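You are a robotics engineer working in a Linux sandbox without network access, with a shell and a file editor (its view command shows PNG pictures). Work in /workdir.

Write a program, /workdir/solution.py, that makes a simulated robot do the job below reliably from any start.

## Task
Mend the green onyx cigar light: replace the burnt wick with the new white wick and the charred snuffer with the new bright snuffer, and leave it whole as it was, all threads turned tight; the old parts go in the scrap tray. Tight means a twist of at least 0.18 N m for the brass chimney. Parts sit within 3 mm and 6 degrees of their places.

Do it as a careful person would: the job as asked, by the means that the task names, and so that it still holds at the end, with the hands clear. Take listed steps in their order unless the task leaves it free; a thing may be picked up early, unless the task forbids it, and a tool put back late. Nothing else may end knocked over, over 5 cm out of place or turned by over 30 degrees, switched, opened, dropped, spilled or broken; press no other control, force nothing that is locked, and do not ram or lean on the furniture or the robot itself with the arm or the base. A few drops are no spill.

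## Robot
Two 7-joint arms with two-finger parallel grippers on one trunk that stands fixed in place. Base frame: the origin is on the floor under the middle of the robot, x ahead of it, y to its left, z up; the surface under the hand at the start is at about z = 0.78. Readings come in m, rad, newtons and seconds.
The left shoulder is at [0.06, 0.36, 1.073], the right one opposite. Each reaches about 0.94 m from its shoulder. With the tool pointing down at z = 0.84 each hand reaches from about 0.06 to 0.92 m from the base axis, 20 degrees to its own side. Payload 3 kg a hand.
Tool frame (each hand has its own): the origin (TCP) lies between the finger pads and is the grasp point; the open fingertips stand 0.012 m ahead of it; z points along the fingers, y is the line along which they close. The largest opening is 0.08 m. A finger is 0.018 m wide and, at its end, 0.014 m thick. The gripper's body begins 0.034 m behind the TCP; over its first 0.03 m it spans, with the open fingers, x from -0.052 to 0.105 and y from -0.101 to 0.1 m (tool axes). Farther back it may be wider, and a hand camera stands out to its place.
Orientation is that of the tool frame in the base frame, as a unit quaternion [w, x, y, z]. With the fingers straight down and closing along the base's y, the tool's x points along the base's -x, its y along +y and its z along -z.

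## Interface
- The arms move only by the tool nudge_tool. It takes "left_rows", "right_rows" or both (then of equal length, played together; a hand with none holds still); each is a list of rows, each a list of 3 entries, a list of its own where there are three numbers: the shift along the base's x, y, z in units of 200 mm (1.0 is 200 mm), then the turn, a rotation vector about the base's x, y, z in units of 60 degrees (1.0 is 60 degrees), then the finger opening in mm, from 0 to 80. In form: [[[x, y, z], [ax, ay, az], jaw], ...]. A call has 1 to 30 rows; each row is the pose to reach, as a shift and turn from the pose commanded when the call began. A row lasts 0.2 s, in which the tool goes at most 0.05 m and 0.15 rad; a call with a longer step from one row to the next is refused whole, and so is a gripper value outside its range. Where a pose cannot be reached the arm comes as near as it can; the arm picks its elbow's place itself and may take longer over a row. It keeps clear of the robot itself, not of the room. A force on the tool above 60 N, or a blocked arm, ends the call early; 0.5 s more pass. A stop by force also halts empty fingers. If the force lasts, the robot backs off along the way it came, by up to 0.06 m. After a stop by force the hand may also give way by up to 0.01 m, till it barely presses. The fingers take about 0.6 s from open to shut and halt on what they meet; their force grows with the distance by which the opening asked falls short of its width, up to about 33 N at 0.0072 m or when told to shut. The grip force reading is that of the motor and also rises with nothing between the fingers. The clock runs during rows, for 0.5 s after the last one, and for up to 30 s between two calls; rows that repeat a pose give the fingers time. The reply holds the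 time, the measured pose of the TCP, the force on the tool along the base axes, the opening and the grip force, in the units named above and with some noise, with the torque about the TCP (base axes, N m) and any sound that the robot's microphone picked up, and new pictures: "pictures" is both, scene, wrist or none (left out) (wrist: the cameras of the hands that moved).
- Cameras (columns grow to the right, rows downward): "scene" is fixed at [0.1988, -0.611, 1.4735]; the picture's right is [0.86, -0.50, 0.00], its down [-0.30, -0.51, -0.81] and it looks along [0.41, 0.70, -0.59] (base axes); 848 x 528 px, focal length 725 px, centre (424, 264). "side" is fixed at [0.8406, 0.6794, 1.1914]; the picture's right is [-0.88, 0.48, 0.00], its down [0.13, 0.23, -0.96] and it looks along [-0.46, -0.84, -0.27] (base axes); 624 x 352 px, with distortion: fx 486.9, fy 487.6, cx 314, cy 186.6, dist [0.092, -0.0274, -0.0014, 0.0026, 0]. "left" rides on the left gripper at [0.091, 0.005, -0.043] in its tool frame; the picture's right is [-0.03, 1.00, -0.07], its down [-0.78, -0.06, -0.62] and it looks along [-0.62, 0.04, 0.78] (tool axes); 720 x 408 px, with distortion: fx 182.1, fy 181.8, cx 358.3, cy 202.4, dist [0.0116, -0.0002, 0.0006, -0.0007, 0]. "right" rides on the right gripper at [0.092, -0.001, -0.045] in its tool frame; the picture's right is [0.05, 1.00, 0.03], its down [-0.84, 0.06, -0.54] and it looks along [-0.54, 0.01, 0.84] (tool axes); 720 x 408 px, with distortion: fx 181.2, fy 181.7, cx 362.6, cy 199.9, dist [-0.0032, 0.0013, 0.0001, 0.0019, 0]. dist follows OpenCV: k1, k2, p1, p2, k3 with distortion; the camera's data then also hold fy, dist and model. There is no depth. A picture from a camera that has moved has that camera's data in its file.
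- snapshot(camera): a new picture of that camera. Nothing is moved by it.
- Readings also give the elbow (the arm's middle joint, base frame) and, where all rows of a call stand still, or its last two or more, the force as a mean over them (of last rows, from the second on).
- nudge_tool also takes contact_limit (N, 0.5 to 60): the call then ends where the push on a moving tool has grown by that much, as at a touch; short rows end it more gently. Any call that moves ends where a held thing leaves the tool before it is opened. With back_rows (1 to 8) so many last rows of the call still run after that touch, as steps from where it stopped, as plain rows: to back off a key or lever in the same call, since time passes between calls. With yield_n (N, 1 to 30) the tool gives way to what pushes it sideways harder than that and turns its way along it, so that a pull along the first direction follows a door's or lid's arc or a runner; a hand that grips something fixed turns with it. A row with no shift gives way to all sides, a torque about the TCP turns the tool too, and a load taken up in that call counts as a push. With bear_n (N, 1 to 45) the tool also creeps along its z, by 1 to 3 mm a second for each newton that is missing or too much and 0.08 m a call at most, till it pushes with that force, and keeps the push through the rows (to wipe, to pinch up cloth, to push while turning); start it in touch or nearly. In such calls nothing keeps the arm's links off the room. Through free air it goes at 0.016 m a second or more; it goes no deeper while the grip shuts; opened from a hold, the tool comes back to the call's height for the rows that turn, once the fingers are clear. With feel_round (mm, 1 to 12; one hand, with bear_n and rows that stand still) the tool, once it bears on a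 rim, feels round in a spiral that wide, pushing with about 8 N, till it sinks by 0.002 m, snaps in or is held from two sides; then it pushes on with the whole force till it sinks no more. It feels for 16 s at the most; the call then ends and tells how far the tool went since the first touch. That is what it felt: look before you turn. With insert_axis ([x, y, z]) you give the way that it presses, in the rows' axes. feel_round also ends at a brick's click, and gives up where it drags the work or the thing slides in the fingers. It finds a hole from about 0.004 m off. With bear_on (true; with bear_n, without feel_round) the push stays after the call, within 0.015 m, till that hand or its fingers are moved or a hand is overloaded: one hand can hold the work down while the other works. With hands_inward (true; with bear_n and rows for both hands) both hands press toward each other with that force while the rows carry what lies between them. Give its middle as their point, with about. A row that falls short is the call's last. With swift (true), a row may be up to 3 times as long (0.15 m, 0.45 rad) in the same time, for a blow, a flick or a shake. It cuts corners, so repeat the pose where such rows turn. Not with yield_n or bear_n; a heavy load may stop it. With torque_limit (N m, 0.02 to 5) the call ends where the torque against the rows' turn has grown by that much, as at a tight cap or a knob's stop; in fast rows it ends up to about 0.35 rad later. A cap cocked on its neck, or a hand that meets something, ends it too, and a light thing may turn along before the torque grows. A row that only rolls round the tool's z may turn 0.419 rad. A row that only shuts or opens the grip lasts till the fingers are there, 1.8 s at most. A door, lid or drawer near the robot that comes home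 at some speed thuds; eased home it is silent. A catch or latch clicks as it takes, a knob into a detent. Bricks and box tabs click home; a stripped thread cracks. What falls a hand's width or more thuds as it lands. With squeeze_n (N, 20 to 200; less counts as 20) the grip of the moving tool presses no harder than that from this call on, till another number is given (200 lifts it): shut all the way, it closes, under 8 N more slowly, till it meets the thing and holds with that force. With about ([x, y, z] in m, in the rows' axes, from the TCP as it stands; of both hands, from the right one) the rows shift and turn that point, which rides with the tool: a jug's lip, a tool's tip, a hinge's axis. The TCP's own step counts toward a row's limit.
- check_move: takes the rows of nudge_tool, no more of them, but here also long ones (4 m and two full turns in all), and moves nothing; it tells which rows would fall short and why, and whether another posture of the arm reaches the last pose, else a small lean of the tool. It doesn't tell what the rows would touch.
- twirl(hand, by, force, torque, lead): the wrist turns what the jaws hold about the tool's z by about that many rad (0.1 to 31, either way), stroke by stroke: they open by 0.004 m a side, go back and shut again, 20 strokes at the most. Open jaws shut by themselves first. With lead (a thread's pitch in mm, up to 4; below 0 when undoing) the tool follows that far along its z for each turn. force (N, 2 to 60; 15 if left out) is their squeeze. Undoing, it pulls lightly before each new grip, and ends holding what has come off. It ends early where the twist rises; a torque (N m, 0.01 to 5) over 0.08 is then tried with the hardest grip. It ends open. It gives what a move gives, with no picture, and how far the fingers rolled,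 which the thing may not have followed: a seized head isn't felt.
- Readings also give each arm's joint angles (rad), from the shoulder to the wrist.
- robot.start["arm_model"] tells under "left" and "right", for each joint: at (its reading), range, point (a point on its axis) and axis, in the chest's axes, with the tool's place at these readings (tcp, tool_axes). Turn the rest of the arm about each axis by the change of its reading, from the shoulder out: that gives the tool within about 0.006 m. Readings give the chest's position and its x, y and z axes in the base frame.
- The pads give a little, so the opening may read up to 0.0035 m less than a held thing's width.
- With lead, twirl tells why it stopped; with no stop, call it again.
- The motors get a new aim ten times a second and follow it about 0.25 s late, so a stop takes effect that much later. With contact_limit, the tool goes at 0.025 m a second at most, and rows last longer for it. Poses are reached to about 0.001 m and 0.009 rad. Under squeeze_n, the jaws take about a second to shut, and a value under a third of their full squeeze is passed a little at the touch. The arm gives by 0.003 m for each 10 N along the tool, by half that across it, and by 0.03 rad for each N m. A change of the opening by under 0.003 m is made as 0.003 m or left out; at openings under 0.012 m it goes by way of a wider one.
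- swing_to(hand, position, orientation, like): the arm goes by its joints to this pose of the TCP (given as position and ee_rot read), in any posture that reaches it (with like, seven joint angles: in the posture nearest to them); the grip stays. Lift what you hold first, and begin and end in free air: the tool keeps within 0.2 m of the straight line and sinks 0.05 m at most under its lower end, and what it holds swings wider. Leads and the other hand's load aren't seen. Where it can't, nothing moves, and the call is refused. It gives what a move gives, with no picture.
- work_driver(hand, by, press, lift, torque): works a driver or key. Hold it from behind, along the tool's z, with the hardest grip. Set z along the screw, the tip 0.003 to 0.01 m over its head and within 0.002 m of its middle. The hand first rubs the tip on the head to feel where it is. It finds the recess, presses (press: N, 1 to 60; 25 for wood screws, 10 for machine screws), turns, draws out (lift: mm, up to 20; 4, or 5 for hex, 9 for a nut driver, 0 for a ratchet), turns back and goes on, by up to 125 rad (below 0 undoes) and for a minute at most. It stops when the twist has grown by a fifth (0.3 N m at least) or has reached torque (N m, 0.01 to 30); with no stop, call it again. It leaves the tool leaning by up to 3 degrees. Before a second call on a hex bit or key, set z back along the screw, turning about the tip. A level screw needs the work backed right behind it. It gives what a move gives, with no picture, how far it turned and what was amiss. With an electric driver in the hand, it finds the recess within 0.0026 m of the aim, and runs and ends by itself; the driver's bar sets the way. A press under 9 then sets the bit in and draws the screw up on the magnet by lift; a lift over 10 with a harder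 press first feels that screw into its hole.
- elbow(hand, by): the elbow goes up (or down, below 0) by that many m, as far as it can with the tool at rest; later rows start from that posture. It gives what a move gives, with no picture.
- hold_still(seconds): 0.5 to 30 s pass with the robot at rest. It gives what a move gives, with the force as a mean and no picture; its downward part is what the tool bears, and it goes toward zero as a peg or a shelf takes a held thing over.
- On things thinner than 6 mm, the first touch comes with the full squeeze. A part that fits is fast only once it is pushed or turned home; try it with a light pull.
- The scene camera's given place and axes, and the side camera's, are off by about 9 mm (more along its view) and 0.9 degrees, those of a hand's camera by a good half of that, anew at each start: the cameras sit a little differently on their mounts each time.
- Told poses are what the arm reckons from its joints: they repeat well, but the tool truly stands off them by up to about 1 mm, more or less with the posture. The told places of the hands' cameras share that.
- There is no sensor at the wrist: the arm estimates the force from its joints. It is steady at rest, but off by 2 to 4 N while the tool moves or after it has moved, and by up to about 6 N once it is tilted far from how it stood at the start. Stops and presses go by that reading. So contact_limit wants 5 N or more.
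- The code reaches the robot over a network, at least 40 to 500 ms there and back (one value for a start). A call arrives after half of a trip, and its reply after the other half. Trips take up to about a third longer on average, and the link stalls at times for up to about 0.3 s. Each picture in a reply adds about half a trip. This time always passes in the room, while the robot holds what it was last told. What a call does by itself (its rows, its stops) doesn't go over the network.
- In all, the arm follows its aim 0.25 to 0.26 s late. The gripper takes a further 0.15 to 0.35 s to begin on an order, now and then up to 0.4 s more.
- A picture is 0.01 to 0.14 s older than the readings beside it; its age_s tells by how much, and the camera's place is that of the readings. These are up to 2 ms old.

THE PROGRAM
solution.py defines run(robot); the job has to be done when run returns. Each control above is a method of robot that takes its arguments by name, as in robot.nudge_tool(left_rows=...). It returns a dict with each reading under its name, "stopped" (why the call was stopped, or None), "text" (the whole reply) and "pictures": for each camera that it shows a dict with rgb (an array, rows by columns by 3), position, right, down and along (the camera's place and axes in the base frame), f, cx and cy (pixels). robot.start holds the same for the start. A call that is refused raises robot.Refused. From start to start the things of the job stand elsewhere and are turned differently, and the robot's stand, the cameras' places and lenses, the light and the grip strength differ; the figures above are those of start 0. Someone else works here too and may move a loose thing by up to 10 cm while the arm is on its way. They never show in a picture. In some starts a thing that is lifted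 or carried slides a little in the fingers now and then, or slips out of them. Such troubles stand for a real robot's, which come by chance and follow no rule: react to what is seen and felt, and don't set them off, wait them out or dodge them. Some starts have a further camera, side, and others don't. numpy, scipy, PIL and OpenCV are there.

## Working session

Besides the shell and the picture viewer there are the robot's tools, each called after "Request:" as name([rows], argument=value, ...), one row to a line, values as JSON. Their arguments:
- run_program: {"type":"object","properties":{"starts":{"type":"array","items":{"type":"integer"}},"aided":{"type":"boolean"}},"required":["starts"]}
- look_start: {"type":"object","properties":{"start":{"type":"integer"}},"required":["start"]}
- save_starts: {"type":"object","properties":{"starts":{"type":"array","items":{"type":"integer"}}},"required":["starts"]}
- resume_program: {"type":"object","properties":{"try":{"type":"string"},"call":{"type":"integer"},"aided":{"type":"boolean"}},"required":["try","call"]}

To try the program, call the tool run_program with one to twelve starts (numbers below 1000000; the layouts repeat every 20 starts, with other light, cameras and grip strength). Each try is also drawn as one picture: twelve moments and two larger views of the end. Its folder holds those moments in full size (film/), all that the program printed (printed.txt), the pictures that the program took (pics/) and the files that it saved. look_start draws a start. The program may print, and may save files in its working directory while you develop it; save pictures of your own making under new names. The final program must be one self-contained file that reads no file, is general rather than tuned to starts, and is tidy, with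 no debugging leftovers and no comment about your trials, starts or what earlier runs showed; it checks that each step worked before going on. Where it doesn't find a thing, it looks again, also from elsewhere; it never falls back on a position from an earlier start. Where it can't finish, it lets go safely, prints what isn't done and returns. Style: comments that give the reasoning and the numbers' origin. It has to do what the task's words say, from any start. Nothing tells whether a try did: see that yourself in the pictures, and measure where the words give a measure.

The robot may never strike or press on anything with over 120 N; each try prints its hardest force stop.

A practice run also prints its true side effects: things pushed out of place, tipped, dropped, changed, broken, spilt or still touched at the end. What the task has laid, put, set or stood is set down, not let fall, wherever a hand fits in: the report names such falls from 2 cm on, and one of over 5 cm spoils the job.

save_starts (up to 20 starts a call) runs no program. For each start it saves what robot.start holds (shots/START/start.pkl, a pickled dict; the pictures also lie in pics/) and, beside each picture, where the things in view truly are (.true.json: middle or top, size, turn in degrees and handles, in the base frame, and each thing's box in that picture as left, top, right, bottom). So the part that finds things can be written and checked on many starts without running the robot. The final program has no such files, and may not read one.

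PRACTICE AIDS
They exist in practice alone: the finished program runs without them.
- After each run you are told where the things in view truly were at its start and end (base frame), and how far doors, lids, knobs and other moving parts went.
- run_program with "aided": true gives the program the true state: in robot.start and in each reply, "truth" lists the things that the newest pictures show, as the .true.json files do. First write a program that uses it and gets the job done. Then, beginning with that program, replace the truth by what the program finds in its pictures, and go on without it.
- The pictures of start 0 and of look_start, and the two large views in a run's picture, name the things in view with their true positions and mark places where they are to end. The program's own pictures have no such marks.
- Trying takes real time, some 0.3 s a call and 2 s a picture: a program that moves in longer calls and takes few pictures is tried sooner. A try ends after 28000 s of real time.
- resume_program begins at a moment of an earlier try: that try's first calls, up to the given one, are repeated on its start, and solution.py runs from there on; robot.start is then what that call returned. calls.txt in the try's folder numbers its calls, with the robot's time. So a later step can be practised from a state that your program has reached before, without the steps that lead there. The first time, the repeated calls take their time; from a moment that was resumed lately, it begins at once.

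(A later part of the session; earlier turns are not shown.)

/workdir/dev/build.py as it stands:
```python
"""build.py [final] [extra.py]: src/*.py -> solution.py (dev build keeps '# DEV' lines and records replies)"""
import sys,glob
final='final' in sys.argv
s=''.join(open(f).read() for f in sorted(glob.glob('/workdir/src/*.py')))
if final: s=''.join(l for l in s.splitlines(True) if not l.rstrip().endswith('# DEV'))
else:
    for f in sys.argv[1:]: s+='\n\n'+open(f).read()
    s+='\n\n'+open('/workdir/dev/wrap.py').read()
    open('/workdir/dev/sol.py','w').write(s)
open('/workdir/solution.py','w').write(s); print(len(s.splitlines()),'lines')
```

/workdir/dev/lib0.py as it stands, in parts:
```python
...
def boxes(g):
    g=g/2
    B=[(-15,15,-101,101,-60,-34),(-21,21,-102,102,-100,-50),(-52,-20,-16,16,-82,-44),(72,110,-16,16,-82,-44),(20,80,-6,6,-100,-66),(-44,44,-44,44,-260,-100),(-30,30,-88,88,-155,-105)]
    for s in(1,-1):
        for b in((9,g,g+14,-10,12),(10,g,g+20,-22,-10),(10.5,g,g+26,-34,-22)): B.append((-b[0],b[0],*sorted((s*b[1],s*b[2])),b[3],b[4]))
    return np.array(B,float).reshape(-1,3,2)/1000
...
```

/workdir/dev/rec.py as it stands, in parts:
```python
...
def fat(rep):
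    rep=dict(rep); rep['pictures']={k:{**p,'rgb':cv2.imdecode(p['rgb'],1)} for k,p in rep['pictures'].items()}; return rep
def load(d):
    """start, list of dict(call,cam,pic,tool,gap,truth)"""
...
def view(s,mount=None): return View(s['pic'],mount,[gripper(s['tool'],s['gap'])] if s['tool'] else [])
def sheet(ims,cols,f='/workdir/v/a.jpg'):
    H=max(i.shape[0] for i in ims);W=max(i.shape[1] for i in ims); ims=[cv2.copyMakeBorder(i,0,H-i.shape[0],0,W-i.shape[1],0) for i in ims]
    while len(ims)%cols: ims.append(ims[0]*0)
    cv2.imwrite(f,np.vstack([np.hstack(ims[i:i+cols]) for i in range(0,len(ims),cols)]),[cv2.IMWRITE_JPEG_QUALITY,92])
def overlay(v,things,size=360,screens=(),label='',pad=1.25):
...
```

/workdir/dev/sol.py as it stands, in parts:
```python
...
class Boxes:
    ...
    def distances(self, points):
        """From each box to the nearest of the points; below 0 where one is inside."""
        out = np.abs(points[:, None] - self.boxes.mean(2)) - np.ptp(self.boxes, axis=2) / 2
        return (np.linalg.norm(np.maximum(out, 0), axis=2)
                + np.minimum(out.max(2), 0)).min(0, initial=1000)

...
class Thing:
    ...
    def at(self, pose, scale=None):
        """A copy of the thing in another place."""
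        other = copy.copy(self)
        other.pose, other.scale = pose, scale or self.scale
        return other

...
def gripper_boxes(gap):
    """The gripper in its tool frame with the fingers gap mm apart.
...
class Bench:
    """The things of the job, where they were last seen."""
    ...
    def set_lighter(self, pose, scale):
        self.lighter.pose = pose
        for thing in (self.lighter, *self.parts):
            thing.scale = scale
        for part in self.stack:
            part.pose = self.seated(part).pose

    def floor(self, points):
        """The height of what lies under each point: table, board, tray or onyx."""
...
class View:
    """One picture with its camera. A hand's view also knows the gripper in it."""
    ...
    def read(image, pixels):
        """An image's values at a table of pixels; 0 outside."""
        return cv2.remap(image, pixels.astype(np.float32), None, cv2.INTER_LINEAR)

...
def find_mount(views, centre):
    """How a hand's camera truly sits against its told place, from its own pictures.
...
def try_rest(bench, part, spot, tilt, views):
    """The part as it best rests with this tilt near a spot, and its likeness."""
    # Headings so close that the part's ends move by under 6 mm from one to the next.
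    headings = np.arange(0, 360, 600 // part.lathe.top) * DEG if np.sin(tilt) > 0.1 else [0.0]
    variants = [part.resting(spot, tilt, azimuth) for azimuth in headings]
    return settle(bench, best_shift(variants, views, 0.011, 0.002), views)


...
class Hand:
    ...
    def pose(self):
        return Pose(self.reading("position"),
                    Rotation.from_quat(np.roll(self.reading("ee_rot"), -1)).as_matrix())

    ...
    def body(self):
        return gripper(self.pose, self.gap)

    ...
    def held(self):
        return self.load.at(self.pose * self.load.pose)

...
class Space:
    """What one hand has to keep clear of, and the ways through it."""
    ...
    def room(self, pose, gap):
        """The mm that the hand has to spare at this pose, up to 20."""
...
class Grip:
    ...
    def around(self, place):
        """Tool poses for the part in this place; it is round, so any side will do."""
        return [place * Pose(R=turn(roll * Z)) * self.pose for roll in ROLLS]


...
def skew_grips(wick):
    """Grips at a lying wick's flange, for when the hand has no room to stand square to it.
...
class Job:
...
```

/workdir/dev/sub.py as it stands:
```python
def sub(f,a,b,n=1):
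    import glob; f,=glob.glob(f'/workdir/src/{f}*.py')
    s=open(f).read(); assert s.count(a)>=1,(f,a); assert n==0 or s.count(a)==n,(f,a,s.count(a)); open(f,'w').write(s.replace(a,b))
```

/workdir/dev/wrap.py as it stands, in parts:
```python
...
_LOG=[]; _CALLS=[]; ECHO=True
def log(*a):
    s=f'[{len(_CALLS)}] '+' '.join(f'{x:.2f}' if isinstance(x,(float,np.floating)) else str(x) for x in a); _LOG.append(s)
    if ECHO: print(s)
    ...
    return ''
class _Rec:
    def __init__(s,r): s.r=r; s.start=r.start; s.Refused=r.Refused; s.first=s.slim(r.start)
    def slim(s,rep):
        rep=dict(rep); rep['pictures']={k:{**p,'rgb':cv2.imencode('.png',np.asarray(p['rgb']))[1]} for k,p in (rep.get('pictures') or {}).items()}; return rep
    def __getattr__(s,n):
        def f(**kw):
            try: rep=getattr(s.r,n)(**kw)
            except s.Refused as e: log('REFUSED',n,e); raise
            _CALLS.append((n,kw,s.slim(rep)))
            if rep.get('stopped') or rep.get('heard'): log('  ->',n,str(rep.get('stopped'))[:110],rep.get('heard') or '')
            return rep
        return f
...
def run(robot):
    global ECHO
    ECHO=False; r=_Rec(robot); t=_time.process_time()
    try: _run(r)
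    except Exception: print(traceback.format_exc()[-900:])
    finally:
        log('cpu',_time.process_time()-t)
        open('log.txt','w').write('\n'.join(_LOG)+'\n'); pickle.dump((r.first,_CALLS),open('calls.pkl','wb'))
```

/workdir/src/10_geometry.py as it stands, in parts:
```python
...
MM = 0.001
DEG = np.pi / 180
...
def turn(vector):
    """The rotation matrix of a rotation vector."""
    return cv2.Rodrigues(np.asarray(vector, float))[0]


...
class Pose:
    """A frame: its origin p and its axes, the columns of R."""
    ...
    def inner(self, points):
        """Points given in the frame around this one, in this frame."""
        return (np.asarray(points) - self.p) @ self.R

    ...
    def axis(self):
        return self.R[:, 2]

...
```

```bash
cd /workdir
for s in 1 2 5; do echo == $s; dev/lg 034_start$s | grep -E "misfit|absent|lift|tight|felt|insert|held|TROUBLE|cpu|plan white|MISFIT"; done; echo == 12; dev/lg 034_start12 | sed -n '/locate white/,$p' | head -30
```

```text
== 1
[53] held charred snuffer E[0.16 0.36 -1.04] tilt 0/1 tray 0.46
[89] lift 0.00 -1.40
[92] held chimney E[-0.73 -0.05 0.35] tilt 0/0 tray 0.00
[103] held collar E[0.01 -0.64 0.17] tilt 0/1 tray 0.62
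[114] held burnt wick E[0.07 -0. -0.85] tilt 70/70 tray 0.60
[122] absent white wick [0.07, 0.02, 0.08]
[126] plan white wick right inf
[126] plan white wick left inf
[130] plan white wick right 16.33
[139] held white wick E[0.42 -0.25 -0.67] tilt 90/91 tray 0.64
[143] TROUBLE the white wick had to be put in a better place first
[151] absent white wick [0.07, 0.02, 0.08]
[155] plan white wick right 5.14
[162] held white wick E[0.5 -0.28 0.02] tilt 0/2
[164] insert white wick [0.38 0.06 -0.29] [2.1 0.3 -2.5]
[170] misfit white wick [0.2 0.09 0.08] [-0.46 2.52 7.72] [-0.27 0.63 -0.46] 0.54 E[-0.47 0.61 -0.53] tilt 1/0
[170] MISFIT
[170] absent collar [0.06, 0.04, -0.06]
[181] held collar E[-0.12 -0.36 0.05] tilt 0/0
[183] insert collar [0.61 0.51 -1.02] [-1.1 -1.5 2.3]
[189] misfit collar [0.64 0.64 0.08] [-0.56 -0.34 9.1 ] [0.45 0.28 -0.56] 0.09 E[-0.67 -0.02 0.11] tilt 0/0
[189] absent chimney [0.03, 0.13, 0.18]
[200] held chimney E[0.58 0.06 -0. ] tilt 0/1
[202] insert chimney [0.46 0.51 5.75] [1. -0.9 -1.3]
[240] tight 0.23 33.4
[246] misfit chimney [0.51 0.51 0.15] [-0.2 -0.09 7.66] [-0.04 -0.05 -0.2 ] 0.15 E[-0.41 0.03 0.24] tilt 0/0
[246] absent bright snuffer [0.16, 0.2, 0.19]
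[257] held bright snuffer E[-0.52 0.15 -1.15] tilt 0/1
[259] insert bright snuffer [0.42 0.29 1.8 ] [0.6 -1.3 -0.6]
[288] misfit bright snuffer [0.5 0.5 0.2] [0.35 0.56 10.15] [-0.06 -0.34 0.35] 0.59 E[-0.7 -0.37 -0.9 ] tilt 1/0
[289] cpu 67.98
== 2
[40] -> nudge_tool stopped in row 1 (right hand): the held thing left the tool; the commanded pose is now the measured one 
[45] TROUBLE the part left the fingers
[76] held charred snuffer E[-0.37 0.75 -0.89] tilt 56/57 tray 0.59
[111] lift -1.50 -0.80
[114] held chimney E[-0.82 0.55 -0.36] tilt 0/0 tray 0.52
[125] held collar E[0.5 -0.2 2.5] tilt 0/0 tray 0.11
[136] held burnt wick E[-0.11 -0.42 1.08] tilt 70/70 tray 0.52
[144] absent white wick [0.3, 0.17, 0.17]
[149] plan white wick right 5.39
[156] held white wick E[-1.18 -0.75 0.54] tilt 0/1
[158] insert white wick [0.62 -0.55 9.24] [2.8 -2.4 0.6]
[159] -> nudge_tool stopped in row 1 (right hand): it sank and bears again, or is held from two sides; the commanded pose is now t 
[159] felt [-0.78 -2.55 0.24]
[165] misfit white wick [0.25 0.1 0.06] [-0.51 4.71 7.7 ] [-0.47 -0.52 -0.51] 0.24 E[-0.68 0.43 0.19] tilt 0/0
[165] MISFIT
[165] absent collar [0.12, 0.09, -0.06]
[176] held collar E[-0.21 -0.21 0.27] tilt 1/1
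[178] insert collar [-0.26 0.09 -1.13] [0.8 -1.5 2.8]
[184] misfit collar [0.63 0.63 0.18] [-0.72 -0.23 10.47] [-0.33 0.14 -0.72] 0.79 E[-0.11 0.21 0.88] tilt 1/0
[184] absent chimney [0.12, 0.07, 0.04]
[200] held chimney E[-0.16 -0.28 0.54] tilt 0/1
[202] insert chimney [0.4 0.58 6.2 ] [2.1 -2.3 0.6]
[240] tight 0.30 36.5
[246] misfit chimney [0.56 0.56 0.36] [-0.14 -0.03 4.58] [-0.03 -0.08 -0.14] 0.36 E[-0.17 0.23 0.49] tilt 0/0
[246] absent bright snuffer [0.24, 0.26, 0.22]
[257] held bright snuffer E[0.03 0.28 -0.13] tilt 0/0
[259] insert bright snuffer [0.27 -0.09 1.56] [3.5 -1.2 -0.6]
[284] misfit bright snuffer [0.55 0.55 0.26] [0.08 0.29 6.27] [0.09 -0.08 0.08] 0.32 E[-0. 0.23 -0.51] tilt 0/0
[285] cpu 72.35
== 5
[43] held charred snuffer E[-0.74 0.44 -0.53] tilt 0/1 tray 0.62
[78] lift -0.20 0.50
[81] held chimney E[-1.81 -0.97 0.37] tilt 1/1 tray 0.61
[92] held collar E[-0.3 0.12 1.09] tilt 0/0 tray 0.72
[103] held burnt wick E[-0.2 -0.7 -0.08] tilt 70/70 tray 0.72
[111] absent white wick [0.15, 0.1, 0.05]
[116] plan white wick right inf
[116] plan white wick left inf
[120] plan white wick right inf
[120] plan white wick left inf
[120] plan white wick right inf
[120] plan white wick left inf
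[120] TROUBLE no hand can get at the white wick
[128] absent white wick [0.15, 0.1, 0.05]
[132] plan white wick right inf
[132] plan white wick left inf
[136] plan white wick right inf
[136] plan white wick left inf
[136] plan white wick right 17.58
[143] held white wick E[-0.23 0.87 -0.14] tilt 90/91 tray 0.39
[147] TROUBLE the white wick had to be put in a better place first
[155] absent white wick [0.15, 0.1, 0.05]
[159] plan white wick right 5.61
[166] held white wick E[-0.14 -0.05 -0.61] tilt 0/1
[168] insert white wick [0.31 -0.01 -0.53] [0.4 1.5 0.9]
[174] misfit white wick [0.41 0.35 0.2 ] [-0.14 1.53 7.06] [-0.42 0.84 -0.14] 1.59 E[-0.97 0.5 0.08] tilt 2/0
[174] absent collar [0.32, 0.19, 0.1]
[185] held collar E[-0.72 -0.36 0.6 ] tilt 0/0
[187] insert collar [0.56 0.49 -0.99] [-0.3 -2. 3.9]
[193] misfit collar [0.62 0.63 0.04] [-0.22 0.09 10.8 ] [0.49 -0.03 0.09] 0.35 E[-0.08 -0.61 0.48] tilt 0/0
[193] absent chimney [0.06, 0.05, 0.1]
[204] held chimney E[0.42 0.41 0.03] tilt 0/0
[206] insert chimney [-0.45 0.23 3.97] [1.3 -0.9 0.5]
[244] tight 0.28 39.8
[250] misfit chimney [0.58 0.58 0.25] [-0.25 -0.09 8.57] [-0.01 -0.29 -0.25] 0.92 E[-0.1 -0.83 0.01] tilt 1/0
[250] absent bright snuffer [0.18, 0.28, 0.28]
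[261] held bright snuffer E[-0.18 -0.35 -0.4 ] tilt 0/0
[263] insert bright snuffer [-0.08 0.03 1.52] [0.8 -2.1 1.3]
[285] misfit bright snuffer [0.6 0.6 0.25] [0.33 0.5 10.57] [-0.02 -0.04 0.33] 0.71 E[0.09 -0.36 -0.19] tilt 1/0
[286] cpu 71.49
== 12
[118] locate white wick [0.24 0.88] 0.98 0.80 E[-0.41 -0.85 -0.77] tilt 88/90
[118] plan white wick right 10.51
[121] confirm white wick 0.75 [0.1 0.03 -0.03] E[-0.31 -0.82 -0.79] tilt 89/90
[123] grip white wick right pitch 80.00 off [0.78 -0.02 0.6 ] gap -0.74 [1. 1.4 0.5] G 66.2
[127] lighter 3 0.18 [0. -0.02 0. ] E[0.07 -0.32 0.53]
[127] TROUBLE the lighter is not where it was
[128] -> nudge_tool stopped in row 26 (right hand): the held thing left the tool; the commanded pose is now the measured one 
[128] TROUBLE the part left the fingers
[137] locate white wick [0.21 0.85] 0.85 0.79 E[0.21 -0.32 0.26] tilt 90/90
[137] absent white wick [0.16, 0.14, 0.1]
[142] locate white wick [0.05 0.86] 0.96 0.81 E[0.38 -0.48 -0.38] tilt 90/90
[142] plan white wick right inf
[142] plan white wick left inf
[147] locate white wick [0.06 0.85] 0.95 0.84 E[0.25 -0.52 -0.13] tilt 91/90
[147] plan white wick right inf
[147] plan white wick left inf
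[147] plan white wick right inf
[147] plan white wick left inf
[147] TROUBLE no hand can get at the white wick
[156] locate white wick [0.04 0.85] 0.95 0.85 E[0.42 -0.34 -0.43] tilt 90/90
[156] absent white wick [0.16, 0.14, 0.1]
[161] locate white wick [0.05 0.86] 0.96 0.85 E[0.24 -0.43 -0.6 ] tilt 90/90
[161] plan white wick right inf
[161] plan white wick left inf
[166] locate white wick [0.04 0.85] 0.95 0.84 E[0.2 -0.55 -0.61] tilt 90/90
[166] plan white wick right inf
[166] plan white wick left inf
[166] plan white wick right inf
[166] plan white wick left inf
[166] TROUBLE no hand can get at the white wick
```

```bash
cd /workdir && python3 - <<'E'
s=open('dev/wrap.py').read()
s=s.replace("            _CALLS.append((n,kw,s.slim(rep)))\n","            _CALLS.append((n,kw,s.slim(rep))); _CALLS[-1][2]['state']=_state()\n")
s=s.replace("class _Rec:","""_JOBS=[]; _init=Job.__init__
def _init2(s,robot): _init(s,robot); _JOBS.append(s)
Job.__init__=_init2
def _state():
    if not _JOBS: return None
    j=_JOBS[-1]; b=j.bench; P=lambda p:p and (p.p,p.R)
    return dict(things={t.name:(P(t.pose),t.scale) for t in (b.board,b.tray,b.lighter,*b.parts)},stack=[p.name for p in b.stack],hands={h.name:(P(h.mount),h.jaw,h.load and (h.load.name,P(h.load.pose))) for h in j.rig.hands})
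class _Rec:""")
s=s.replace("print(traceback.format_exc()[-900:])","print('CRASH',traceback.format_exc()[-330:]); _LOG.append(traceback.format_exc())")
open('dev/wrap.py','w').write(s)
open('dev/rec.py','a').write('''
from functools import lru_cache
@lru_cache(2)
def raw(d): return pickle.load(open(f'/workdir/runs/{d}/calls.pkl','rb'))
def job_at(d,call):
    """Job with the readings after that call and the beliefs at the next one"""
    first,calls=raw(d); st=fat(first)
    class R: start=st; Refused=KeyError
    j=Job(R); b=j.bench
    for n,kw,rep in calls[:call]: j.rig.readings.update(rep)
    s=calls[min(call,len(calls)-1)][2]['state']; P=lambda p:p and Pose(*p); N={t.name:t for t in (b.board,b.tray,b.lighter,*b.parts)}
    for n,t in N.items(): t.pose,t.scale=P(s['things'][n][0]),s['things'][n][1]
    b.stack=[N[n] for n in s['stack']]
    for h in j.rig.hands:
        m,h.jaw,l=s['hands'][h.name]; h.mount=P(m); h.load=l and N[l[0]].at(P(l[1]))
    return j
def view_at(d,call):
    j=job_at(d,call-1); n,kw,rep=raw(d)[1][call-1]; h=getattr(j.rig,kw['camera']); m=h.mount or getattr(job_at(d,9999).rig,h.name).mount
    return View(fat(rep)['pictures'][h.name],m,[h.body()]+([h.held()] if h.load else []))
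def shots(d,upto=9999): return [i+1 for i,c in enumerate(raw(d)[1][:upto]) if c[0]=='snapshot']
def lines(d,key): return [(int(l[1:l.index(']')]),l.strip()) for l in open(f'/workdir/runs/{d}/log.txt') if key in l and l[0]=='[']
''')
E
python3 dev/build.py; cat > /tmp/t.py <<'E'
from rec import *
st,S=load('034_start12'); s=[x for x in S if x['call']<=142][-1]; T=s['truth']
class R: start=st; Refused=KeyError
j=Job(R); j.rig.readings.update(s['st']); b=j.bench
o=T['onyx cigar light body']; g=T['green job board']; sc=max(g['size'])/403
b.stack=[]
b.set_lighter(Pose([*o['centre'][:2],o['foot_top_z'][0]],turn((o['yaw']+90)*DEG*Z)),sc); b.board.pose=Pose([*g['centre'][:2],o['foot_top_z'][0]],b.lighter.pose.R); b.board.scale=sc
m=find_mount([view(x) for x in S[2:8]],b.board.pose.p-.011*Z)
V=[view(x,m) for x in S if 137<x['call']<=142]
c=np.array(T['white wick']['centre']); w,_=try_rest(b,b.new_wick,np.array([*c[:2],b.floor(c)]),90*DEG,V); b.new_wick.pose=w.pose
print(b.lighter.inner(w.middle),w.pose.axis,(w.underside-b.floor(c))/MM,w.pose.R)
sp=Space(b,j.rig.right,w,others=[])
for g in skew_grips(w):
    P=g.around(w.pose); p=min(P,key=lambda p:p.axis[2]); boxes=gripper_boxes(round(g.opening/MM))
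    print(round(g.opening/MM),p.axis,round(sp.room(p,g.opening),1),boxes.distances(p.inner(sp.points)/MM).round(0))
sheet([v.rgb[...,::-1] for v in V],2)
E
dev/py /tmp/t.py
```

```text
1868 lines
[0] mount 2107 1680 [-1.33 -2.02  3.73] [ 0.44 -0.   -0.01] 0.53
[ 13.11 -77.52   7.08] [-0.98  0.19  0.01] -0.5377471155889602 [[-0.01 -0.19 -0.98]
 [ 0.   -0.98  0.19]
 [-1.   -0.    0.01]]
73 [-0.01  0.   -1.  ] -1.0 [ 1.  0. 23.  1. 35. 13. 18. 12. 38. 15. 30. 27. 32.]
46 [-0.01  0.   -1.  ] -10.0 [16.  4. 26.  1. 36. 10. -5. -3. 31. 40. 42. 27. 32.]
33 [-0.01  0.   -1.  ] -25.7 [ 28.   7.  34.   1.  42.  12. -12. -21.  31.  50.  50.  28.  32.]
26 [-0.01  0.   -1.  ] -16.9 [ 37.   7.  43.   5.  50.  13. -12.  -8.  30.  62.  57.  28.  32.]
33 [-0.01  0.   -1.  ] -2.6 [44.  4. 49.  2. 46. 13.  2.  4. 25. 59. 63. 27. 32.]
46 [-0.01  0.   -1.  ] -1.2 [40. -0. 36.  1. 31. 12. 13. 18.  9. 57. 68. 27. 34.]
73 [-0.01  0.   -1.  ] -5.4 [23.  1. 18. 12. 12. 17. 12. 28. -0. 57. 72. 28. 38.]
73 [-0.01  0.   -1.  ] -1.0 [ 0.  1.  1. 23. 13. 35. 18. 12. 13. 22. 52. 27. 32.]
46 [-0.01  0.   -1.  ] -10.0 [ 4. 16.  1. 26. 10. 36. -5. -3. 30. 22. 44. 27. 32.]
33 [-0.01  0.   -1.  ] -25.7 [  7.  28.   1.  34.  12.  42. -12. -21.  37.  22.  44.  28.  32.]
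26 [-0.01  0.   -1.  ] -16.9 [  7.  37.   5.  43.  13.  50. -12.  -8.  42.  22.  46.  28.  32.]
33 [-0.01  0.   -1.  ] -2.6 [ 4. 44.  2. 49. 13. 46.  2.  4. 47. 32. 36. 27. 32.]
46 [-0.01  0.   -1.  ] -1.2 [-0. 40.  1. 36. 12. 31. 13. 18. 54.  7. 21. 27. 34.]
73 [-0.01  0.   -1.  ] -9.7 [ 1. 23. 12. 18. 17. 12. 12. 28. 58. -5.  2. 28. 38.]
```

View /workdir/v/a.jpg

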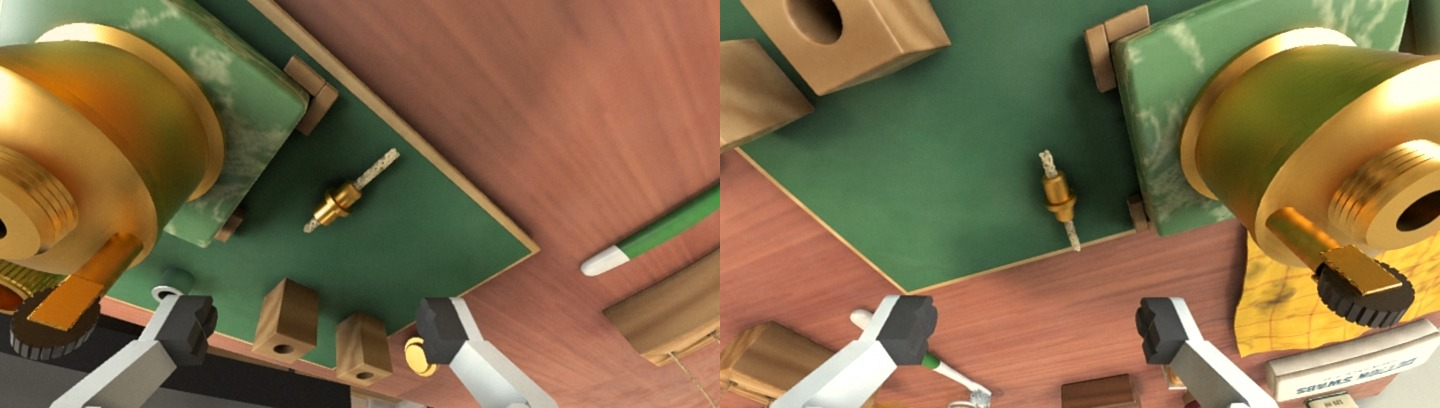

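```bash
cd /workdir && cat > /tmp/t.py <<'E'
from rec import *
ims=[]
for d,calls in (('034_start12',[127]),('034_start1',[162,168,170]),('034_start2',[163,165])):
    st,S=load(d)
    for s in S:
        if s['call'] in calls or s['call']+1 in calls:
            T=s['truth']; b=Bench(); o=T['onyx cigar light body']; g=T['green job board']; sc=max(g['size'])/403
            b.stack=[b.new_wick]; b.set_lighter(Pose([*o['centre'][:2],o['foot_top_z'][0]],turn((o['yaw']+90)*DEG*Z)),sc)
            m=find_mount([view(x) for x in S[2:8]],b.lighter.pose.p-.011*Z)
            hold=s['gap']<.03
            ims.append(overlay(view(s,m),[b.lighter] if hold else [b.new_wick],330,screens=[] if hold else [b.lighter],pad=1.1 if hold else 1.5,label=s['call']))
sheet(ims,6)
E
dev/py /tmp/t.py >/dev/null
```

```text
(no output)
```

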